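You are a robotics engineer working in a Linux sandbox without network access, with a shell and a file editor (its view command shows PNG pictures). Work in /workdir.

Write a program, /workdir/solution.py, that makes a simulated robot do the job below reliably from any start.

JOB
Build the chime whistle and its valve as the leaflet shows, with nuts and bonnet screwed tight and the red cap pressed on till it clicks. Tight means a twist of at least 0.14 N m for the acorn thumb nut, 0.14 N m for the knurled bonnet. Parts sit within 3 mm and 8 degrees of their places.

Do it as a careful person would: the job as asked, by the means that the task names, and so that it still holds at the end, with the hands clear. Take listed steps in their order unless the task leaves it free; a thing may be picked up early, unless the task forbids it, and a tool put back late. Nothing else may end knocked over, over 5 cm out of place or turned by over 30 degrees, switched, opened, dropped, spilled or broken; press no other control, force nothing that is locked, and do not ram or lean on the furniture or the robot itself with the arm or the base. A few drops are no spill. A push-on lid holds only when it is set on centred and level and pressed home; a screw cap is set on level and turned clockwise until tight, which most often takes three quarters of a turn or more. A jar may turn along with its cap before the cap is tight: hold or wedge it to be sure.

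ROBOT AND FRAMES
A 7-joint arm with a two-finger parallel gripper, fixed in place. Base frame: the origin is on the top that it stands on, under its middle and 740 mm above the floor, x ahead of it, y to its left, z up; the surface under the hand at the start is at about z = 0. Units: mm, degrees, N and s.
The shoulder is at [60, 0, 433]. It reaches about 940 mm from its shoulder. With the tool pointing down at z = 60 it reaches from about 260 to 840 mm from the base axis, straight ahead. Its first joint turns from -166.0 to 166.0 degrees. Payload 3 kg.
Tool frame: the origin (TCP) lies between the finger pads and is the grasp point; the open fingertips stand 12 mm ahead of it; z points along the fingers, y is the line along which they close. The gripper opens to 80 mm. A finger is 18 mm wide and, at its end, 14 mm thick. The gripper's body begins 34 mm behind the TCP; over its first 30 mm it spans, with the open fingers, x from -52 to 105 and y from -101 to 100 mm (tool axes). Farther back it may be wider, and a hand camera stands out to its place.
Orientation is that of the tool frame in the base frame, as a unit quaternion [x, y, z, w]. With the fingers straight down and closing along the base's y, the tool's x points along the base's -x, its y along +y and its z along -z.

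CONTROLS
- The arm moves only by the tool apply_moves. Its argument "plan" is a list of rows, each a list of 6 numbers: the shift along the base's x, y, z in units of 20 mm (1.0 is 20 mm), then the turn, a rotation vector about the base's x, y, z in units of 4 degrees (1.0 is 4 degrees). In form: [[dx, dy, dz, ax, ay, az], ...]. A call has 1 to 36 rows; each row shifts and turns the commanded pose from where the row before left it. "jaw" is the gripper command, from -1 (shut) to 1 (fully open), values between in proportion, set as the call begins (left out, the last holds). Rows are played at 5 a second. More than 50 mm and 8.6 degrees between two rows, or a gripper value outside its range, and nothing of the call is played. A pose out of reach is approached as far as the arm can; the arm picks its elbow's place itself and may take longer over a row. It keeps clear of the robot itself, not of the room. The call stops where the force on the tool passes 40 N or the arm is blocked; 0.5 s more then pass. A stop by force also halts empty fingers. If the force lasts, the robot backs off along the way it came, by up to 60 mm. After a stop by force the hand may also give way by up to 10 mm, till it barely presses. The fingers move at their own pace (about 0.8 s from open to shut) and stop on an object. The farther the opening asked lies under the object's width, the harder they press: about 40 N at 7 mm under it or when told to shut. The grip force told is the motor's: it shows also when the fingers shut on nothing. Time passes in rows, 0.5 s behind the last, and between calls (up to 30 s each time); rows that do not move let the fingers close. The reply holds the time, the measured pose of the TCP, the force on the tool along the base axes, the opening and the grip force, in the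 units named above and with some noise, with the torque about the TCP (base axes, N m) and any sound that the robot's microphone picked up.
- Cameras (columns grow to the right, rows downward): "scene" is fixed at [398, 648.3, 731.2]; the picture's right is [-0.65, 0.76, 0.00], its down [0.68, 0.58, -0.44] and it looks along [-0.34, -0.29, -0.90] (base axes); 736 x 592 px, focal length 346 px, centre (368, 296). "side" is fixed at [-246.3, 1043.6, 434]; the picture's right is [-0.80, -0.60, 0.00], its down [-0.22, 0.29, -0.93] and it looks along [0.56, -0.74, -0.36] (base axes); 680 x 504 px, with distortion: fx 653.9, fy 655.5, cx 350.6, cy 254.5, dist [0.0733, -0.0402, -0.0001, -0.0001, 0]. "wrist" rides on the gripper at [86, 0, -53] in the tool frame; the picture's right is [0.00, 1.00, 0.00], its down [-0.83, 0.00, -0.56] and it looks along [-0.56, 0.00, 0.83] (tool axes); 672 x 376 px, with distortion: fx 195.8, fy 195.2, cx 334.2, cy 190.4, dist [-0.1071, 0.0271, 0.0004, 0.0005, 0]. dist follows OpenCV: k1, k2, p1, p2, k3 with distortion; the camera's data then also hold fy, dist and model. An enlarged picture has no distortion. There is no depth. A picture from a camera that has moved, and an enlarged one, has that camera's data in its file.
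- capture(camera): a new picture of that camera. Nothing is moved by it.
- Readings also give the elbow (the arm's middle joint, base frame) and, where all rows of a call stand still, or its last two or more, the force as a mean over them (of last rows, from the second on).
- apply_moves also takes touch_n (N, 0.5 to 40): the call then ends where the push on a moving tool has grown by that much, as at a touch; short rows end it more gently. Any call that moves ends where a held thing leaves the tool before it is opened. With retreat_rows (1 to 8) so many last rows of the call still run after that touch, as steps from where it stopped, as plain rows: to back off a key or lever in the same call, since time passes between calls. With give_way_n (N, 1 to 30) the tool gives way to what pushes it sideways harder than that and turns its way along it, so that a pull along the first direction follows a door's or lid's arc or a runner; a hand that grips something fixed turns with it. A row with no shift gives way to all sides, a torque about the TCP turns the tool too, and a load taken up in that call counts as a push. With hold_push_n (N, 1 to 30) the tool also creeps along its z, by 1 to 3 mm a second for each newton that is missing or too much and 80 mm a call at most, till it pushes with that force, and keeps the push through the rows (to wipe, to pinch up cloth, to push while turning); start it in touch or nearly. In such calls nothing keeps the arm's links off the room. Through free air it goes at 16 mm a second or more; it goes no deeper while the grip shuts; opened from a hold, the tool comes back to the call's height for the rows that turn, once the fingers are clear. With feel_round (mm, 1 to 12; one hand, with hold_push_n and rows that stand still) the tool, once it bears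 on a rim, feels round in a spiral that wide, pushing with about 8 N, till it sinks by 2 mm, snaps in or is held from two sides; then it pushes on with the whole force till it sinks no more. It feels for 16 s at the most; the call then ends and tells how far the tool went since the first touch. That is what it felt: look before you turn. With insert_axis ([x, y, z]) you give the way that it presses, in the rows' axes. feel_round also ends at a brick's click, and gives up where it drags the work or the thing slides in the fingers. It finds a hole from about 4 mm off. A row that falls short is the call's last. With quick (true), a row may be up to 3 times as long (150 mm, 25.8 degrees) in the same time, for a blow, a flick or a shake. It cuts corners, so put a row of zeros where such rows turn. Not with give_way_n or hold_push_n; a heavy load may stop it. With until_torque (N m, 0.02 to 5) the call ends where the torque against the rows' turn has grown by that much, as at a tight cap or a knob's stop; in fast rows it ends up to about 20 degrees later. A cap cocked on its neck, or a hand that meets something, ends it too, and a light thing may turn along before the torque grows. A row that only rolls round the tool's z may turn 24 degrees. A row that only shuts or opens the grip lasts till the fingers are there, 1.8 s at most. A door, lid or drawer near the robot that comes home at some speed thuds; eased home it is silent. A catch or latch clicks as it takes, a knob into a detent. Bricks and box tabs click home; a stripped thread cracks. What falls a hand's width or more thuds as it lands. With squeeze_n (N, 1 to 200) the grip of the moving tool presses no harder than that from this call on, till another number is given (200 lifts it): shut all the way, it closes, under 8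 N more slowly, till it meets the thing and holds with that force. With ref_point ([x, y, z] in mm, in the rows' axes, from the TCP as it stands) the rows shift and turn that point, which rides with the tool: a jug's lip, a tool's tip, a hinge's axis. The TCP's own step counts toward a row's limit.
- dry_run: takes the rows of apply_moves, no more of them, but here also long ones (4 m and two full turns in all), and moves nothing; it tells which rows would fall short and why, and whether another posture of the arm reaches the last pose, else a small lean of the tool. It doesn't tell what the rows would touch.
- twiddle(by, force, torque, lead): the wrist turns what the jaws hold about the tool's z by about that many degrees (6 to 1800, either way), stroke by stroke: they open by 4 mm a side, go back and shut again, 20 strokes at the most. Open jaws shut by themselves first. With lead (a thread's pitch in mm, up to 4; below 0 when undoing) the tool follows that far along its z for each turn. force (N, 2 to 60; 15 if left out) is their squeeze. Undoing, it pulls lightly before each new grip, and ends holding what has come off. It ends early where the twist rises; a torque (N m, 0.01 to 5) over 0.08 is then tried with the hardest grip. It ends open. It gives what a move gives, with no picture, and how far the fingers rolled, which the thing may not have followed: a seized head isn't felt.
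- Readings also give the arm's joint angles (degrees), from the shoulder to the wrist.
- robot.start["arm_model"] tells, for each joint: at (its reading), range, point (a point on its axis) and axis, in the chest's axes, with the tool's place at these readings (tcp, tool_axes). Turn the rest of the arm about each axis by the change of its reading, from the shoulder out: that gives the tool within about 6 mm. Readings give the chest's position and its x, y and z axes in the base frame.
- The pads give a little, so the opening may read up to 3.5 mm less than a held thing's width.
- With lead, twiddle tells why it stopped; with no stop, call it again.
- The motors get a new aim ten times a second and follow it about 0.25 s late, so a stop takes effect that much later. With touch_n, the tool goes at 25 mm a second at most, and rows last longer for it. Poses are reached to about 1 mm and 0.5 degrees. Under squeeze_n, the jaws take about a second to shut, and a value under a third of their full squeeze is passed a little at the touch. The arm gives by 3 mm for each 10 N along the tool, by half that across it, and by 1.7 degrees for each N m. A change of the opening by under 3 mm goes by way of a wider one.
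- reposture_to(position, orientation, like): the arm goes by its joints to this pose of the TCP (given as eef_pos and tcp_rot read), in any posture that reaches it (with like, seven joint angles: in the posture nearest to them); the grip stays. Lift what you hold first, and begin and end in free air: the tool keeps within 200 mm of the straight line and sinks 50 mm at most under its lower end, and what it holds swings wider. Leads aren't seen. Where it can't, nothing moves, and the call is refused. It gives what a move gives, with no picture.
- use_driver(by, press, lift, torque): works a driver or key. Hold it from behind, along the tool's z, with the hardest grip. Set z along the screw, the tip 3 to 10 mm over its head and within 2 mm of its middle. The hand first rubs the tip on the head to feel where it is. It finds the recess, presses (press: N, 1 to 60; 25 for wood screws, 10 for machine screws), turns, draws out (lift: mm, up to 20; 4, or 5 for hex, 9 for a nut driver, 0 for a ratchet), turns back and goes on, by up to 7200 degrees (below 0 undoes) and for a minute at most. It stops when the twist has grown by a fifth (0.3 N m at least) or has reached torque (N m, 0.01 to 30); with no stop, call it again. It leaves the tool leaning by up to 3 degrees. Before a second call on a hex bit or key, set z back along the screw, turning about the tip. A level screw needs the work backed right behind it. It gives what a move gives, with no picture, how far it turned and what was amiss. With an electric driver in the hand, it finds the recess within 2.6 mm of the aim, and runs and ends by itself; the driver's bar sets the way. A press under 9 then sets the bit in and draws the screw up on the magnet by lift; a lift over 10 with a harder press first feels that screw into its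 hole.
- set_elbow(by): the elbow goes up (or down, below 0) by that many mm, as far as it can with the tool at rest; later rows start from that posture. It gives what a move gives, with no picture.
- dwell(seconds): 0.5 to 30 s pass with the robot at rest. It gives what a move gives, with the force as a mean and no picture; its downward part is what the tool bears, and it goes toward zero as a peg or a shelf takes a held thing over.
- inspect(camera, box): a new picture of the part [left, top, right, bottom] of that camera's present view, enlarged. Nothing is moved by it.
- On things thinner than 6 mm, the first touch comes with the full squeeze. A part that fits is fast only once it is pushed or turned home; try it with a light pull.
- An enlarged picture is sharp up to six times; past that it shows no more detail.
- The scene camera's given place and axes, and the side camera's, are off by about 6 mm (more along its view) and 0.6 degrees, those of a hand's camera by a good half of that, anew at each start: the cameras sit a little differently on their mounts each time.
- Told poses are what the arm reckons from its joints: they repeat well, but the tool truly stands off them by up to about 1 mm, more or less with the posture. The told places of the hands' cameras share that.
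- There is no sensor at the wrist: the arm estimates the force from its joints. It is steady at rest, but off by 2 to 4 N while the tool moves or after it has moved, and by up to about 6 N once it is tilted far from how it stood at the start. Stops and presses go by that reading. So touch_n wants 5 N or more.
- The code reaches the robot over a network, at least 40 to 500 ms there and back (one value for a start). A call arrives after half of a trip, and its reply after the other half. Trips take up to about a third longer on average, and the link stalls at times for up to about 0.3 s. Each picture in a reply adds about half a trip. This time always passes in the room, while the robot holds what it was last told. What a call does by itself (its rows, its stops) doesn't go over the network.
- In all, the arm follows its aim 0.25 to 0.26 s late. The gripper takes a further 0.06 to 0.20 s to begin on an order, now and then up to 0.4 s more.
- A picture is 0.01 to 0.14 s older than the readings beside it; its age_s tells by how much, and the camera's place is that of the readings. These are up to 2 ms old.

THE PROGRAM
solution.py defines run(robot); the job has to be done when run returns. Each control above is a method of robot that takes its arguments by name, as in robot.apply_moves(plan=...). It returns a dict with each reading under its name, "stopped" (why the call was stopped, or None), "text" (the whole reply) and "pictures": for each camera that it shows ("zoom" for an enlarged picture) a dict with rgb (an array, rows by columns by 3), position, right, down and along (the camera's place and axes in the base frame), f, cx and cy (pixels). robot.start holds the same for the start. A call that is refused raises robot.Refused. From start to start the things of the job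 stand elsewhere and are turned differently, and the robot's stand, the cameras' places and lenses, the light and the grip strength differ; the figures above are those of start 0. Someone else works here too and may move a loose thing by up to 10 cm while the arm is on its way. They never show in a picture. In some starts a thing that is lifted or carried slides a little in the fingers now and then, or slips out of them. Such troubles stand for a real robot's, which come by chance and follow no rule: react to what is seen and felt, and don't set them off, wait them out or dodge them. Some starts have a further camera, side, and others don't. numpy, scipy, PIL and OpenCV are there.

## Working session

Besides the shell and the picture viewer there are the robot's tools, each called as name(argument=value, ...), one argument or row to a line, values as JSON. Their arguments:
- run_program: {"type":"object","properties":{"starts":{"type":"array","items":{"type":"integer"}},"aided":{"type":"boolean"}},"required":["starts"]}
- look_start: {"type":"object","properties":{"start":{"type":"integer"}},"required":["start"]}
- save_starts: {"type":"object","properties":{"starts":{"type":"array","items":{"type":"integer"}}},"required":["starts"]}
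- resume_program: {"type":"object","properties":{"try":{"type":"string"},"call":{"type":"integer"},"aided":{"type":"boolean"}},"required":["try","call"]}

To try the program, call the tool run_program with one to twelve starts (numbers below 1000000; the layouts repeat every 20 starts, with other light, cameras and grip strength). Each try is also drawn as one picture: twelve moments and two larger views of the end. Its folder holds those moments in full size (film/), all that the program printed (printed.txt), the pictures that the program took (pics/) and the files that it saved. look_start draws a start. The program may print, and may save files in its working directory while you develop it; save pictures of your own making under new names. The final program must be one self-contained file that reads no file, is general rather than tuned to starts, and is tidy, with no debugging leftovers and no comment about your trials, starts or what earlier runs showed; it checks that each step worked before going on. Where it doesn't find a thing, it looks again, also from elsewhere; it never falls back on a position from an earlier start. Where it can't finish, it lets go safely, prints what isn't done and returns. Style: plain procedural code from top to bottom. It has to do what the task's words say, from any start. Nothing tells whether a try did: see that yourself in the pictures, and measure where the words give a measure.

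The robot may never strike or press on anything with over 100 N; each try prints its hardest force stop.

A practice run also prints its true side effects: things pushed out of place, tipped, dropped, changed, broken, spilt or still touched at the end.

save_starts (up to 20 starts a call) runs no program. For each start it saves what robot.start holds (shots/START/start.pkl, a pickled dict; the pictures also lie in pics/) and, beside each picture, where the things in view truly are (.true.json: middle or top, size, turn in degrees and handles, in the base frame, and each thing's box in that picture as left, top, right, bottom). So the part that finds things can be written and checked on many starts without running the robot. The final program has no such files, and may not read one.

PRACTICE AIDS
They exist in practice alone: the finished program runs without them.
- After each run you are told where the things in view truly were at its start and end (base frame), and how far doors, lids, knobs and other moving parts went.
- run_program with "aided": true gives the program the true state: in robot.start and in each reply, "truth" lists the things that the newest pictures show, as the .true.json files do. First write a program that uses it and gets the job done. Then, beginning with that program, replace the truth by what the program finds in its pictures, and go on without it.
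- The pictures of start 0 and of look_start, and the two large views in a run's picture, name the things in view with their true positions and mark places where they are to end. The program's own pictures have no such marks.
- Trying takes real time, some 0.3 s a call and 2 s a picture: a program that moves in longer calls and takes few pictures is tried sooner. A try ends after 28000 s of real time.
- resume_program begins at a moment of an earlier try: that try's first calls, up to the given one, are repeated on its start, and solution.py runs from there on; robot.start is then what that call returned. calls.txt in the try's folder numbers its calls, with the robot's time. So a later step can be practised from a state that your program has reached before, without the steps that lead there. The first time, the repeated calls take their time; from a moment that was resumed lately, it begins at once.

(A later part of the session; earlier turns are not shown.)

run_program(
  starts=[312,313,314,315,316,317,318,319,320,321,322,323],
)

```text
start 312: the program ran to its end; ended at 1123 s after 630 calls; force stops 0; side effects: none; picture: runs/033_start312/film.png
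truly, at the start (base frame, mm): whistle manifold middle [424.0, 34.0, 70.0], turned 137.0 degrees; small steam chamber middle [779.0, 256.0, 11.0], turned 126.0 degrees; small whistle spindle middle [615.0, 187.0, 39.0], turned -26.0 degrees; small whistle bell middle [740.0, 341.0, 23.0], turned -130.0 degrees; middle steam chamber middle [617.0, 309.0, 21.0], turned 55.0 degrees; middle whistle spindle middle [653.0, 128.0, 45.0], turned -43.0 degrees; middle whistle bell middle [732.0, 217.0, 39.0], turned 148.0 degrees; large steam chamber middle [846.0, 147.0, 11.0], turned 128.0 degrees; large whistle spindle middle [769.0, 20.0, 42.0], turned 59.0 degrees; large whistle bell middle [431.0, 167.0, 36.0], turned -99.0 degrees; valve spring middle [523.0, -93.0, 15.0], turned 117.0 degrees; valve plunger middle [322.0, -313.0, 32.0], turned -44.0 degrees; acorn thumb nut middle [143.0, -285.0, 23.0], turned -137.0 degrees; acorn thumb nut middle [331.0, -392.0, 13.0], turned -30.0 degrees; acorn thumb nut middle [195.0, -376.0, 13.0], turned 1.0 degrees; knurled bonnet middle [374.0, -184.0, 27.0], turned 13.0 degrees
truly, at the end (base frame, mm): whistle manifold middle [422.0, 36.0, 70.0], turned 136.0 degrees; small steam chamber middle [488.0, -28.0, 42.0], turned 132.0 degrees; small whistle spindle middle [488.0, -29.0, 72.0], turned -22.0 degrees; small whistle bell middle [488.0, -28.0, 83.0], turned -162.0 degrees; middle steam chamber middle [448.0, 10.0, 42.0], turned -8.0 degrees; middle whistle spindle middle [448.0, 10.0, 79.0], turned -60.0 degrees; middle whistle bell middle [448.0, 10.0, 90.0], turned 124.0 degrees; large steam chamber middle [404.0, 54.0, 42.0], turned -52.0 degrees; large whistle spindle middle [403.0, 54.0, 86.0], turned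 52.0 degrees; large whistle bell middle [404.0, 54.0, 97.0], turned -114.0 degrees; valve spring middle [357.0, 100.0, 59.0], turned -116.0 degrees; valve plunger middle [356.0, 100.0, 88.0], turned 33.0 degrees; acorn thumb nut middle [488.0, -28.0, 118.0], turned -94.0 degrees; acorn thumb nut middle [448.0, 11.0, 131.0], turned 145.0 degrees; acorn thumb nut middle [404.0, 54.0, 145.0], turned 62.0 degrees; knurled bonnet middle [356.0, 100.0, 73.0], turned 115.0 degrees
[630 1122s] end, real 2413 cpu 134

start 313: the program ran to its end; ended at 1251 s after 681 calls; force stops 0; side effects: none; picture: runs/033_start313/film.png
truly, at the start (base frame, mm): whistle manifold middle [263.0, -400.0, 70.0], turned -19.0 degrees; small steam chamber middle [158.0, -162.0, 21.0], turned 167.0 degrees; small whistle spindle middle [421.0, -52.0, 39.0], turned 94.0 degrees; small whistle bell middle [125.0, -234.0, 23.0], turned 169.0 degrees; middle steam chamber middle [360.0, -88.0, 21.0], turned 119.0 degrees; middle whistle spindle middle [299.0, 47.0, 35.0], turned -141.0 degrees; middle whistle bell middle [380.0, -254.0, 29.0], turned 177.0 degrees; large steam chamber middle [240.0, 57.0, 11.0], turned -88.0 degrees; large whistle spindle middle [387.0, 28.0, 42.0], turned -6.0 degrees; large whistle bell middle [242.0, -16.0, 46.0], turned -20.0 degrees; valve spring middle [361.0, -601.0, 25.0], turned 25.0 degrees; valve plunger middle [148.0, -530.0, 22.0], turned -20.0 degrees; acorn thumb nut middle [450.0, -755.0, 23.0], turned -144.0 degrees; acorn thumb nut middle [187.0, -715.0, 23.0], turned 87.0 degrees; acorn thumb nut middle [477.0, -668.0, 8.0], turned 82.0 degrees; knurled bonnet middle [483.0, -724.0, 13.0], turned 96.0 degrees
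truly, at the end (base frame, mm): whistle manifold middle [264.0, -399.0, 70.0], turned -20.0 degrees; small steam chamber middle [177.0, -369.0, 42.0], turned 80.0 degrees; small whistle spindle middle [177.0, -369.0, 72.0], turned 33.0 degrees; small whistle bell middle [177.0, -369.0, 83.0], turned 157.0 degrees; middle steam chamber middle [230.0, -387.0, 42.0], turned 65.0 degrees; middle whistle spindle middle [230.0, -387.0, 79.0], turned 13.0 degrees; middle whistle bell middle [230.0, -387.0, 90.0], turned 144.0 degrees; large steam chamber middle [288.0, -408.0, 42.0], turned -16.0 degrees; large whistle spindle middle [288.0, -408.0, 86.0], turned -80.0 degrees; large whistle bell middle [288.0, -408.0, 97.0], turned 155.0 degrees; valve spring middle [351.0, -431.0, 59.0], turned -101.0 degrees; valve plunger middle [351.0, -431.0, 88.0], turned -125.0 degrees; acorn thumb nut middle [230.0, -387.0, 131.0], turned 49.0 degrees; acorn thumb nut middle [177.0, -368.0, 118.0], turned 103.0 degrees; acorn thumb nut middle [288.0, -408.0, 145.0], turned -166.0 degrees; knurled bonnet middle [350.0, -430.0, 73.0], turned 177.0 degrees
[270 427s] nut on the small bell: the nut is not where it was
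[517 906s] plunger: the plunger slipped out of the fingers
[678 1251s] end, real 2602 cpu 157

start 314: the program ran to its end; ended at 1277 s after 651 calls; force stops 1, the hardest at 40 N; side effects: none; picture: runs/033_start314/film.png
truly, at the start (base frame, mm): whistle manifold middle [330.0, 300.0, 70.0], turned -90.0 degrees; small steam chamber middle [507.0, 634.0, 11.0], turned 25.0 degrees; small whistle spindle middle [205.0, 767.0, 29.0], turned -157.0 degrees; small whistle bell middle [473.0, 711.0, 23.0], turned -70.0 degrees; middle steam chamber middle [345.0, 736.0, 11.0], turned -49.0 degrees; middle whistle spindle middle [286.0, 510.0, 45.0], turned 166.0 degrees; middle whistle bell middle [513.0, 546.0, 29.0], turned -115.0 degrees; large steam chamber middle [172.0, 394.0, 11.0], turned 110.0 degrees; large whistle spindle middle [411.0, 716.0, 42.0], turned 152.0 degrees; large whistle bell middle [303.0, 701.0, 46.0], turned -16.0 degrees; valve spring middle [435.0, 180.0, 15.0], turned 0.0 degrees; valve plunger middle [366.0, 117.0, 32.0], turned 154.0 degrees; acorn thumb nut middle [403.0, 226.0, 13.0], turned -115.0 degrees; acorn thumb nut middle [470.0, -54.0, 23.0], turned -141.0 degrees; acorn thumb nut middle [385.0, -97.0, 23.0], turned 52.0 degrees; knurled bonnet middle [314.0, 29.0, 27.0], turned 91.0 degrees
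truly, at the end (base frame, mm): whistle manifold middle [330.0, 300.0, 70.0], turned -90.0 degrees; small steam chamber middle [330.0, 392.0, 42.0], turned -81.0 degrees; small whistle spindle middle [331.0, 392.0, 72.0], turned 175.0 degrees; small whistle bell middle [331.0, 392.0, 83.0], turned -77.0 degrees; middle steam chamber middle [330.0, 336.0, 42.0], turned -34.0 degrees; middle whistle spindle middle [330.0, 335.0, 79.0], turned 155.0 degrees; middle whistle bell middle [330.0, 336.0, 90.0], turned -172.0 degrees; large steam chamber middle [330.0, 273.0, 42.0], turned 75.0 degrees; large whistle spindle middle [330.0, 274.0, 86.0], turned 127.0 degrees; large whistle bell middle [330.0, 273.0, 97.0], turned -45.0 degrees; valve spring middle [330.0, 208.0, 59.0], turned 79.0 degrees; valve plunger middle [330.0, 208.0, 88.0], turned -172.0 degrees; acorn thumb nut middle [330.0, 392.0, 118.0], turned -68.0 degrees; acorn thumb nut middle [330.0, 274.0, 145.0], turned -96.0 degrees; acorn thumb nut middle [330.0, 336.0, 131.0], turned 86.0 degrees; knurled bonnet middle [330.0, 208.0, 73.0], turned 49.0 degrees
[651 1277s] end, real 2663 cpu 153

start 315: the program ran to its end; ended at 1253 s after 637 calls; force stops 0; side effects: none; picture: runs/033_start315/film.png
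truly, at the start (base frame, mm): whistle manifold middle [419.0, 1.0, 70.0], turned 45.0 degrees; small steam chamber middle [491.0, 236.0, 21.0], turned 140.0 degrees; small whistle spindle middle [633.0, 156.0, 39.0], turned -17.0 degrees; small whistle bell middle [494.0, 266.0, 33.0], turned 73.0 degrees; middle steam chamber middle [383.0, 141.0, 11.0], turned 27.0 degrees; middle whistle spindle middle [437.0, 186.0, 35.0], turned 119.0 degrees; middle whistle bell middle [794.0, 268.0, 29.0], turned 10.0 degrees; large steam chamber middle [592.0, 21.0, 11.0], turned 133.0 degrees; large whistle spindle middle [754.0, 200.0, 52.0], turned 97.0 degrees; large whistle bell middle [262.0, 103.0, 36.0], turned 13.0 degrees; valve spring middle [213.0, -141.0, 25.0], turned 77.0 degrees; valve plunger middle [204.0, -201.0, 32.0], turned 1.0 degrees; acorn thumb nut middle [148.0, -300.0, 23.0], turned -28.0 degrees; acorn thumb nut middle [245.0, -11.0, 13.0], turned 78.0 degrees; acorn thumb nut middle [233.0, -318.0, 23.0], turned -143.0 degrees; knurled bonnet middle [300.0, -264.0, 27.0], turned 46.0 degrees
truly, at the end (base frame, mm): whistle manifold middle [418.0, 3.0, 70.0], turned 44.0 degrees; small steam chamber middle [352.0, -61.0, 42.0], turned 89.0 degrees; small whistle spindle middle [352.0, -61.0, 72.0], turned -24.0 degrees; small whistle bell middle [352.0, -61.0, 83.0], turned 61.0 degrees; middle steam chamber middle [392.0, -22.0, 42.0], turned -20.0 degrees; middle whistle spindle middle [392.0, -22.0, 79.0], turned 84.0 degrees; middle whistle bell middle [392.0, -22.0, 90.0], turned 176.0 degrees; large steam chamber middle [436.0, 22.0, 42.0], turned 140.0 degrees; large whistle spindle middle [437.0, 22.0, 86.0], turned 76.0 degrees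; large whistle bell middle [436.0, 22.0, 97.0], turned -111.0 degrees; valve spring middle [484.0, 67.0, 59.0], turned 120.0 degrees; valve plunger middle [483.0, 68.0, 88.0], turned -160.0 degrees; acorn thumb nut middle [436.0, 22.0, 145.0], turned 37.0 degrees; acorn thumb nut middle [352.0, -61.0, 118.0], turned 24.0 degrees; acorn thumb nut middle [392.0, -22.0, 131.0], turned -111.0 degrees; knurled bonnet middle [484.0, 68.0, 73.0], turned 133.0 degrees
[629 1253s] end, real 2697 cpu 174

start 316: the program ran to its end; ended at 1321 s after 660 calls; force stops 1, the hardest at 40 N; side effects: none; picture: runs/033_start316/film.png
truly, at the start (base frame, mm): whistle manifold middle [423.0, 34.0, 70.0], turned -59.0 degrees; small steam chamber middle [840.0, 131.0, 11.0], turned 137.0 degrees; small whistle spindle middle [716.0, 279.0, 39.0], turned 78.0 degrees; small whistle bell middle [586.0, 393.0, 23.0], turned 133.0 degrees; middle steam chamber middle [600.0, 36.0, 13.0], turned -52.0 degrees; middle whistle spindle middle [646.0, 360.0, 45.0], turned -153.0 degrees; middle whistle bell middle [435.0, 225.0, 29.0], turned -15.0 degrees; large steam chamber middle [722.0, 106.0, 21.0], turned 130.0 degrees; large whistle spindle middle [478.0, 340.0, 12.0], turned -123.0 degrees; large whistle bell middle [689.0, 212.0, 46.0], turned -175.0 degrees; valve spring middle [322.0, -151.0, 25.0], turned -81.0 degrees; valve plunger middle [251.0, -230.0, 32.0], turned -13.0 degrees; acorn thumb nut middle [171.0, -342.0, 8.0], turned 95.0 degrees; acorn thumb nut middle [240.0, 18.0, 13.0], turned -137.0 degrees; acorn thumb nut middle [386.0, -203.0, 23.0], turned -144.0 degrees; knurled bonnet middle [168.0, -185.0, 27.0], turned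 130.0 degrees
truly, at the end (base frame, mm): whistle manifold middle [422.0, 34.0, 70.0], turned -59.0 degrees; small steam chamber middle [375.0, 113.0, 42.0], turned 3.0 degrees; small whistle spindle middle [375.0, 113.0, 72.0], turned 126.0 degrees; small whistle bell middle [375.0, 114.0, 83.0], turned 75.0 degrees; middle steam chamber middle [403.0, 65.0, 42.0], turned -60.0 degrees; middle whistle spindle middle [404.0, 65.0, 79.0], turned -160.0 degrees; middle whistle bell middle [404.0, 65.0, 90.0], turned -51.0 degrees; large steam chamber middle [435.0, 12.0, 42.0], turned 114.0 degrees; large whistle spindle middle [435.0, 12.0, 86.0], turned -148.0 degrees; large whistle bell middle [435.0, 12.0, 97.0], turned 161.0 degrees; valve spring middle [469.0, -45.0, 59.0], turned -86.0 degrees; valve plunger middle [468.0, -45.0, 88.0], turned 7.0 degrees; acorn thumb nut middle [435.0, 12.0, 145.0], turned -177.0 degrees; acorn thumb nut middle [375.0, 113.0, 118.0], turned 85.0 degrees; acorn thumb nut middle [403.0, 65.0, 131.0], turned -108.0 degrees; knurled bonnet middle [469.0, -45.0, 73.0], turned -174.0 degrees
[104 212s] large chamber: the large chamber slipped out of the fingers
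[516 1012s] plunger: the plunger slipped out of the fingers
[660 1320s] end, real 2713 cpu 225

start 317: the program ran to its end; ended at 1105 s after 659 calls; force stops 2, the hardest at 40 N; side effects: none; picture: runs/033_start317/film.png
truly, at the start (base frame, mm): whistle manifold middle [190.0, 379.0, 70.0], turned 5.0 degrees; small steam chamber middle [376.0, 538.0, 11.0], turned -63.0 degrees; small whistle spindle middle [147.0, 724.0, 29.0], turned -112.0 degrees; small whistle bell middle [253.0, 502.0, 23.0], turned 4.0 degrees; middle steam chamber middle [280.0, 688.0, 21.0], turned -139.0 degrees; middle whistle spindle middle [493.0, 692.0, 35.0], turned -152.0 degrees; middle whistle bell middle [398.0, 719.0, 39.0], turned 75.0 degrees; large steam chamber middle [195.0, 497.0, 11.0], turned -105.0 degrees; large whistle spindle middle [344.0, 607.0, 52.0], turned -102.0 degrees; large whistle bell middle [394.0, 399.0, 36.0], turned 53.0 degrees; valve spring middle [405.0, 456.0, 15.0], turned -121.0 degrees; valve plunger middle [237.0, 58.0, 32.0], turned -104.0 degrees; acorn thumb nut middle [499.0, 124.0, 8.0], turned -64.0 degrees; acorn thumb nut middle [524.0, 98.0, 13.0], turned 61.0 degrees; acorn thumb nut middle [334.0, -26.0, 13.0], turned -178.0 degrees; knurled bonnet middle [411.0, 182.0, 27.0], turned -170.0 degrees
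truly, at the end (base frame, mm): whistle manifold middle [188.0, 378.0, 70.0], turned 4.0 degrees; small steam chamber middle [97.0, 372.0, 42.0], turned -50.0 degrees; small whistle spindle middle [97.0, 372.0, 72.0], turned -122.0 degrees; small whistle bell middle [96.0, 372.0, 83.0], turned -7.0 degrees; middle steam chamber middle [152.0, 376.0, 42.0], turned -153.0 degrees; middle whistle spindle middle [153.0, 376.0, 79.0], turned 132.0 degrees; middle whistle bell middle [153.0, 376.0, 90.0], turned 68.0 degrees; large steam chamber middle [214.0, 380.0, 42.0], turned -106.0 degrees; large whistle spindle middle [214.0, 380.0, 86.0], turned -108.0 degrees; large whistle bell middle [214.0, 380.0, 97.0], turned 61.0 degrees; valve spring middle [280.0, 385.0, 59.0], turned -99.0 degrees; valve plunger middle [280.0, 385.0, 88.0], turned 57.0 degrees; acorn thumb nut middle [214.0, 380.0, 145.0], turned 180.0 degrees; acorn thumb nut middle [97.0, 372.0, 118.0], turned 98.0 degrees; acorn thumb nut middle [153.0, 376.0, 131.0], turned -126.0 degrees; knurled bonnet middle [280.0, 385.0, 73.0], turned 179.0 degrees
[659 1105s] end, real 2407 cpu 128

start 318: the program ran to its end; ended at 1304 s after 651 calls; force stops 0; side effects: none; picture: runs/033_start318/film.png
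truly, at the start (base frame, mm): whistle manifold middle [516.0, 49.0, 70.0], turned -135.0 degrees; small steam chamber middle [848.0, 202.0, 21.0], turned 67.0 degrees; small whistle spindle middle [789.0, 332.0, 39.0], turned 2.0 degrees; small whistle bell middle [861.0, 162.0, 23.0], turned -101.0 degrees; middle steam chamber middle [401.0, 180.0, 11.0], turned -137.0 degrees; middle whistle spindle middle [587.0, 415.0, 10.0], turned -149.0 degrees; middle whistle bell middle [492.0, 321.0, 29.0], turned 87.0 degrees; large steam chamber middle [623.0, 177.0, 13.0], turned -65.0 degrees; large whistle spindle middle [483.0, 131.0, 42.0], turned -15.0 degrees; large whistle bell middle [658.0, 281.0, 46.0], turned -118.0 degrees; valve spring middle [616.0, 29.0, 15.0], turned 132.0 degrees; valve plunger middle [266.0, -159.0, 32.0], turned -138.0 degrees; acorn thumb nut middle [254.0, -220.0, 23.0], turned -4.0 degrees; acorn thumb nut middle [324.0, -152.0, 23.0], turned -19.0 degrees; acorn thumb nut middle [440.0, -260.0, 8.0], turned -130.0 degrees; knurled bonnet middle [332.0, 132.0, 17.0], turned 5.0 degrees
truly, at the end (base frame, mm): whistle manifold middle [516.0, 49.0, 70.0], turned -135.0 degrees; small steam chamber middle [582.0, 113.0, 42.0], turned -72.0 degrees; small whistle spindle middle [581.0, 113.0, 72.0], turned -14.0 degrees; small whistle bell middle [581.0, 113.0, 83.0], turned 46.0 degrees; middle steam chamber middle [542.0, 74.0, 42.0], turned -155.0 degrees; middle whistle spindle middle [541.0, 74.0, 79.0], turned 43.0 degrees; middle whistle bell middle [542.0, 74.0, 90.0], turned 57.0 degrees; large steam chamber middle [498.0, 31.0, 42.0], turned -164.0 degrees; large whistle spindle middle [498.0, 30.0, 86.0], turned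 -21.0 degrees; large whistle bell middle [498.0, 30.0, 97.0], turned -150.0 degrees; valve spring middle [451.0, -16.0, 59.0], turned -13.0 degrees; valve plunger middle [451.0, -16.0, 88.0], turned 74.0 degrees; acorn thumb nut middle [542.0, 74.0, 131.0], turned 31.0 degrees; acorn thumb nut middle [582.0, 113.0, 118.0], turned 43.0 degrees; acorn thumb nut middle [498.0, 31.0, 145.0], turned -28.0 degrees; knurled bonnet middle [451.0, -16.0, 73.0], turned 3.0 degrees
[620 1262s] red cap: the cap is not in sight
[651 1303s] end, real 2708 cpu 192

start 319: the program ran to its end; ended at 1393 s after 682 calls; force stops 1, the hardest at 40 N; side effects: none; picture: runs/033_start319/film.png
truly, at the start (base frame, mm): whistle manifold middle [237.0, 364.0, 70.0], turned -180.0 degrees; small steam chamber middle [107.0, 500.0, 11.0], turned 40.0 degrees; small whistle spindle middle [396.0, 671.0, 39.0], turned -90.0 degrees; small whistle bell middle [242.0, 642.0, 33.0], turned 99.0 degrees; middle steam chamber middle [123.0, 642.0, 11.0], turned -66.0 degrees; middle whistle spindle middle [474.0, 655.0, 45.0], turned 130.0 degrees; middle whistle bell middle [314.0, 788.0, 29.0], turned -19.0 degrees; large steam chamber middle [191.0, 503.0, 11.0], turned 113.0 degrees; large whistle spindle middle [214.0, 823.0, 42.0], turned 110.0 degrees; large whistle bell middle [182.0, 277.0, 36.0], turned 142.0 degrees; valve spring middle [387.0, -13.0, 25.0], turned 102.0 degrees; valve plunger middle [310.0, -2.0, 32.0], turned 82.0 degrees; acorn thumb nut middle [344.0, -107.0, 13.0], turned 155.0 degrees; acorn thumb nut middle [258.0, -52.0, 23.0], turned -109.0 degrees; acorn thumb nut middle [369.0, 178.0, 23.0], turned -104.0 degrees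; knurled bonnet middle [253.0, 49.0, 27.0], turned -63.0 degrees
truly, at the end (base frame, mm): whistle manifold middle [236.0, 364.0, 70.0], turned 180.0 degrees; small steam chamber middle [329.0, 364.0, 42.0], turned 10.0 degrees; small whistle spindle middle [328.0, 364.0, 72.0], turned -100.0 degrees; small whistle bell middle [328.0, 364.0, 83.0], turned 33.0 degrees; middle steam chamber middle [272.0, 364.0, 42.0], turned -65.0 degrees; middle whistle spindle middle [272.0, 364.0, 79.0], turned 114.0 degrees; middle whistle bell middle [273.0, 364.0, 90.0], turned 142.0 degrees; large steam chamber middle [210.0, 364.0, 42.0], turned 107.0 degrees; large whistle spindle middle [211.0, 364.0, 86.0], turned -86.0 degrees; large whistle bell middle [211.0, 364.0, 97.0], turned 129.0 degrees; valve spring middle [144.0, 365.0, 59.0], turned 127.0 degrees; valve plunger middle [144.0, 364.0, 88.0], turned -150.0 degrees; acorn thumb nut middle [210.0, 364.0, 145.0], turned -133.0 degrees; acorn thumb nut middle [272.0, 364.0, 131.0], turned 163.0 degrees; acorn thumb nut middle [328.0, 364.0, 118.0], turned -30.0 degrees; knurled bonnet middle [144.0, 365.0, 73.0], turned -7.0 degrees
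[533 1039s] bonnet: the bonnet is not where it was
[682 1393s] end, real 2737 cpu 163

start 320: the program ran to its end; ended at 1421 s after 744 calls; force stops 0; side effects: none; picture: runs/033_start320/film.png
truly, at the start (base frame, mm): whistle manifold middle [354.0, 301.0, 70.0], turned -83.0 degrees; small steam chamber middle [125.0, 365.0, 11.0], turned 69.0 degrees; small whistle spindle middle [127.0, 622.0, 9.0], turned 82.0 degrees; small whistle bell middle [529.0, 566.0, 23.0], turned 33.0 degrees; middle steam chamber middle [265.0, 470.0, 11.0], turned 145.0 degrees; middle whistle spindle middle [269.0, 742.0, 35.0], turned 119.0 degrees; middle whistle bell middle [249.0, 362.0, 29.0], turned -115.0 degrees; large steam chamber middle [185.0, 554.0, 21.0], turned 106.0 degrees; large whistle spindle middle [468.0, 591.0, 52.0], turned 167.0 degrees; large whistle bell middle [215.0, 278.0, 36.0], turned -34.0 degrees; valve spring middle [238.0, 175.0, 15.0], turned 52.0 degrees; valve plunger middle [304.0, 152.0, 6.0], turned -159.0 degrees; acorn thumb nut middle [295.0, -64.0, 23.0], turned -150.0 degrees; acorn thumb nut middle [231.0, -138.0, 13.0], turned -129.0 degrees; acorn thumb nut middle [209.0, 36.0, 23.0], turned 102.0 degrees; knurled bonnet middle [377.0, -113.0, 17.0], turned -97.0 degrees
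truly, at the end (base frame, mm): whistle manifold middle [353.0, 302.0, 70.0], turned -84.0 degrees; small steam chamber middle [343.0, 393.0, 42.0], turned 39.0 degrees; small whistle spindle middle [344.0, 393.0, 72.0], turned -95.0 degrees; small whistle bell middle [344.0, 393.0, 83.0], turned 147.0 degrees; middle steam chamber middle [349.0, 337.0, 42.0], turned 128.0 degrees; middle whistle spindle middle [350.0, 338.0, 79.0], turned 92.0 degrees; middle whistle bell middle [350.0, 337.0, 90.0], turned -119.0 degrees; large steam chamber middle [356.0, 275.0, 42.0], turned 61.0 degrees; large whistle spindle middle [357.0, 276.0, 86.0], turned 155.0 degrees; large whistle bell middle [357.0, 276.0, 97.0], turned -50.0 degrees; valve spring middle [364.0, 210.0, 59.0], turned -130.0 degrees; valve plunger middle [364.0, 210.0, 88.0], turned 123.0 degrees; acorn thumb nut middle [350.0, 337.0, 131.0], turned 152.0 degrees; acorn thumb nut middle [356.0, 276.0, 145.0], turned 38.0 degrees; acorn thumb nut middle [343.0, 393.0, 118.0], turned -172.0 degrees; knurled bonnet middle [364.0, 210.0, 73.0], turned -59.0 degrees
[66 143s] small chamber: the small chamber is not where it was
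[148 270s] small spindle: the small spindle slipped out of the fingers
[379 656s] nut on the middle bell: the nut slipped out of the fingers
[397 694s] nut on the middle bell: the nut slipped out of the fingers
[743 1421s] end, real 2831 cpu 206

start 321: the program ran to its end; ended at 1170 s after 651 calls; force stops 0; side effects: none; picture: runs/033_start321/film.png
truly, at the start (base frame, mm): whistle manifold middle [384.0, -93.0, 70.0], turned -134.0 degrees; small steam chamber middle [366.0, 6.0, 11.0], turned -121.0 degrees; small whistle spindle middle [390.0, -218.0, 29.0], turned 51.0 degrees; small whistle bell middle [665.0, 223.0, 23.0], turned 111.0 degrees; middle steam chamber middle [648.0, 280.0, 11.0], turned -55.0 degrees; middle whistle spindle middle [569.0, 282.0, 45.0], turned 75.0 degrees; middle whistle bell middle [500.0, 224.0, 39.0], turned 76.0 degrees; large steam chamber middle [572.0, 109.0, 21.0], turned -42.0 degrees; large whistle spindle middle [430.0, 202.0, 52.0], turned -8.0 degrees; large whistle bell middle [308.0, 55.0, 36.0], turned -158.0 degrees; valve spring middle [182.0, -13.0, 15.0], turned -84.0 degrees; valve plunger middle [204.0, -203.0, 32.0], turned -124.0 degrees; acorn thumb nut middle [152.0, -196.0, 23.0], turned 134.0 degrees; acorn thumb nut middle [451.0, -134.0, 13.0], turned -63.0 degrees; acorn thumb nut middle [263.0, -338.0, 23.0], turned -147.0 degrees; knurled bonnet middle [92.0, -455.0, 17.0], turned 42.0 degrees
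truly, at the end (base frame, mm): whistle manifold middle [384.0, -94.0, 70.0], turned -135.0 degrees; small steam chamber middle [449.0, -28.0, 42.0], turned -127.0 degrees; small whistle spindle middle [449.0, -28.0, 72.0], turned 94.0 degrees; small whistle bell middle [448.0, -29.0, 83.0], turned 84.0 degrees; middle steam chamber middle [409.0, -68.0, 42.0], turned -115.0 degrees; middle whistle spindle middle [409.0, -68.0, 79.0], turned 40.0 degrees; middle whistle bell middle [409.0, -68.0, 90.0], turned 41.0 degrees; large steam chamber middle [366.0, -112.0, 42.0], turned -118.0 degrees; large whistle spindle middle [366.0, -112.0, 86.0], turned -58.0 degrees; large whistle bell middle [366.0, -112.0, 97.0], turned -166.0 degrees; valve spring middle [319.0, -159.0, 59.0], turned 166.0 degrees; valve plunger middle [319.0, -159.0, 88.0], turned -150.0 degrees; acorn thumb nut middle [448.0, -28.0, 118.0], turned -6.0 degrees; acorn thumb nut middle [409.0, -68.0, 131.0], turned -83.0 degrees; acorn thumb nut middle [366.0, -112.0, 145.0], turned -127.0 degrees; knurled bonnet middle [319.0, -159.0, 73.0], turned 49.0 degrees
[645 1170s] end, real 2580 cpu 177

start 322: the program ran to its end; ended at 1411 s after 758 calls; force stops 0; side effects: none; picture: runs/033_start322/film.png
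truly, at the start (base frame, mm): whistle manifold middle [411.0, 48.0, 70.0], turned -42.0 degrees; small steam chamber middle [533.0, 351.0, 11.0], turned -114.0 degrees; small whistle spindle middle [626.0, 109.0, 39.0], turned -84.0 degrees; small whistle bell middle [776.0, 41.0, 13.0], turned -145.0 degrees; middle steam chamber middle [564.0, 279.0, 21.0], turned -55.0 degrees; middle whistle spindle middle [766.0, 273.0, 35.0], turned 80.0 degrees; middle whistle bell middle [863.0, 116.0, 15.0], turned 80.0 degrees; large steam chamber middle [536.0, 102.0, 11.0], turned -3.0 degrees; large whistle spindle middle [692.0, 376.0, 42.0], turned 37.0 degrees; large whistle bell middle [440.0, 196.0, 36.0], turned -43.0 degrees; valve spring middle [266.0, -373.0, 25.0], turned -96.0 degrees; valve plunger middle [474.0, -103.0, 22.0], turned 19.0 degrees; acorn thumb nut middle [215.0, -111.0, 23.0], turned -158.0 degrees; acorn thumb nut middle [388.0, -104.0, 13.0], turned -59.0 degrees; acorn thumb nut middle [310.0, -27.0, 13.0], turned 99.0 degrees; knurled bonnet middle [162.0, -229.0, 27.0], turned -59.0 degrees
truly, at the end (base frame, mm): whistle manifold middle [411.0, 47.0, 70.0], turned -42.0 degrees; small steam chamber middle [343.0, 109.0, 42.0], turned -109.0 degrees; small whistle spindle middle [343.0, 109.0, 72.0], turned 78.0 degrees; small whistle bell middle [343.0, 109.0, 83.0], turned 161.0 degrees; middle steam chamber middle [384.0, 72.0, 42.0], turned -82.0 degrees; middle whistle spindle middle [385.0, 71.0, 79.0], turned 63.0 degrees; middle whistle bell middle [384.0, 72.0, 90.0], turned -125.0 degrees; large steam chamber middle [430.0, 30.0, 42.0], turned -18.0 degrees; large whistle spindle middle [430.0, 30.0, 86.0], turned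 19.0 degrees; large whistle bell middle [430.0, 30.0, 97.0], turned -75.0 degrees; valve spring middle [479.0, -14.0, 59.0], turned 133.0 degrees; valve plunger middle [479.0, -14.0, 88.0], turned -15.0 degrees; acorn thumb nut middle [430.0, 30.0, 145.0], turned 110.0 degrees; acorn thumb nut middle [384.0, 72.0, 131.0], turned -68.0 degrees; acorn thumb nut middle [343.0, 109.0, 118.0], turned 95.0 degrees; knurled bonnet middle [479.0, -15.0, 73.0], turned 21.0 degrees
[101 176s] middle chamber: the middle chamber is not where it was
[562 1045s] spring: the spring does not go on
[688 1309s] red cap: the cap is not in sight
[758 1411s] end, real 3044 cpu 190

start 323: the program ran to its end; ended at 1194 s after 621 calls; force stops 0; side effects: none; picture: runs/033_start323/film.png
truly, at the start (base frame, mm): whistle manifold middle [309.0, 364.0, 70.0], turned 1.0 degrees; small steam chamber middle [149.0, 596.0, 11.0], turned 127.0 degrees; small whistle spindle middle [306.0, 731.0, 29.0], turned -68.0 degrees; small whistle bell middle [373.0, 548.0, 33.0], turned -125.0 degrees; middle steam chamber middle [450.0, 558.0, 21.0], turned 105.0 degrees; middle whistle spindle middle [259.0, 748.0, 35.0], turned 62.0 degrees; middle whistle bell middle [513.0, 594.0, 29.0], turned 129.0 degrees; large steam chamber middle [279.0, 576.0, 21.0], turned -103.0 degrees; large whistle spindle middle [173.0, 708.0, 42.0], turned 154.0 degrees; large whistle bell middle [500.0, 710.0, 36.0], turned -167.0 degrees; valve spring middle [275.0, 182.0, 15.0], turned 50.0 degrees; valve plunger middle [425.0, 181.0, 22.0], turned -77.0 degrees; acorn thumb nut middle [294.0, -81.0, 23.0], turned -110.0 degrees; acorn thumb nut middle [439.0, 56.0, 23.0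], turned -56.0 degrees; acorn thumb nut middle [384.0, 96.0, 23.0], turned 137.0 degrees; knurled bonnet middle [254.0, 125.0, 17.0], turned 176.0 degrees
truly, at the end (base frame, mm): whistle manifold middle [309.0, 364.0, 70.0], turned 1.0 degrees; small steam chamber middle [217.0, 363.0, 42.0], turned -117.0 degrees; small whistle spindle middle [217.0, 363.0, 72.0], turned -37.0 degrees; small whistle bell middle [217.0, 363.0, 83.0], turned -146.0 degrees; middle steam chamber middle [273.0, 364.0, 42.0], turned 104.0 degrees; middle whistle spindle middle [273.0, 364.0, 79.0], turned 61.0 degrees; middle whistle bell middle [273.0, 364.0, 90.0], turned 131.0 degrees; large steam chamber middle [335.0, 365.0, 42.0], turned -117.0 degrees; large whistle spindle middle [335.0, 365.0, 86.0], turned 129.0 degrees; large whistle bell middle [336.0, 365.0, 97.0], turned 10.0 degrees; valve spring middle [401.0, 366.0, 59.0], turned 39.0 degrees; valve plunger middle [402.0, 366.0, 88.0], turned -109.0 degrees; acorn thumb nut middle [273.0, 364.0, 131.0], turned -55.0 degrees; acorn thumb nut middle [335.0, 365.0, 145.0], turned -10.0 degrees; acorn thumb nut middle [217.0, 363.0, 118.0], turned 173.0 degrees; knurled bonnet middle [401.0, 366.0, 73.0], turned -162.0 degrees
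[621 1194s] end, real 2549 cpu 138
```

```bash
cd /workdir; cat dev/end.py; dev/py dev/end.py 033; for r in runs/033_*; do echo $r; grep -c "done" $r/printed.txt; tail -2 $r/printed.txt | cut -c1-200; done
```

```text
"""end.py run-number: the last close look of each try, with the sounds and stops"""
from at import *
ims=[]
for d in sorted(glob.glob(f'runs/{sys.argv[1]}_*')):
    R=records(os.path.basename(d));r=unpack([r[2] for r in R if r[0]=='inspect'][-1]);t=open(d+'/trace.txt').read()
    print(d,'snap',t.count('heard: snap'),'crack',t.count('crack'),'thud',t.count('thud'),'torque stops',t.count('torque grew'),'done',t.count(': done'))
    ims.append(txt(cv2.resize(bright(r['pictures']['zoom']['rgb']),None,fx=.5,fy=.5,interpolation=cv2.INTER_AREA),(d[-6:],)))
grid(ims,4,'/tmp/a.png')
runs/033_start312 snap 1 crack 0 thud 0 torque stops 8 done 16
runs/033_start313 snap 1 crack 0 thud 0 torque stops 8 done 16
runs/033_start314 snap 1 crack 0 thud 0 torque stops 8 done 16
runs/033_start315 snap 1 crack 0 thud 0 torque stops 8 done 16
runs/033_start316 snap 1 crack 0 thud 0 torque stops 8 done 16
runs/033_start317 snap 1 crack 0 thud 0 torque stops 8 done 16
runs/033_start318 snap 1 crack 0 thud 0 torque stops 8 done 16
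runs/033_start319 snap 1 crack 0 thud 0 torque stops 8 done 16
runs/033_start320 snap 1 crack 0 thud 2 torque stops 8 done 16
runs/033_start321 snap 1 crack 0 thud 0 torque stops 8 done 16
runs/033_start322 snap 1 crack 0 thud 0 torque stops 8 done 16
runs/033_start323 snap 1 crack 0 thud 0 torque stops 8 done 16
runs/033_start312
0
[630 1122s] end, real 2413 cpu 134
runs/033_start313
0
[517 906s] plunger: the plunger slipped out of the fingers
[678 1251s] end, real 2602 cpu 157
runs/033_start314
0
[651 1277s] end, real 2663 cpu 153
runs/033_start315
0
[629 1253s] end, real 2697 cpu 174
runs/033_start316
0
[516 1012s] plunger: the plunger slipped out of the fingers
[660 1320s] end, real 2713 cpu 225
runs/033_start317
0
[659 1105s] end, real 2407 cpu 128
runs/033_start318
0
[620 1262s] red cap: the cap is not in sight
[651 1303s] end, real 2708 cpu 192
runs/033_start319
0
[533 1039s] bonnet: the bonnet is not where it was
[682 1393s] end, real 2737 cpu 163
runs/033_start320
0
[397 694s] nut on the middle bell: the nut slipped out of the fingers
[743 1421s] end, real 2831 cpu 206
runs/033_start321
0
[645 1170s] end, real 2580 cpu 177
runs/033_start322
0
[688 1309s] red cap: the cap is not in sight
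[758 1411s] end, real 3044 cpu 190
runs/033_start323
0
[621 1194s] end, real 2549 cpu 138
```

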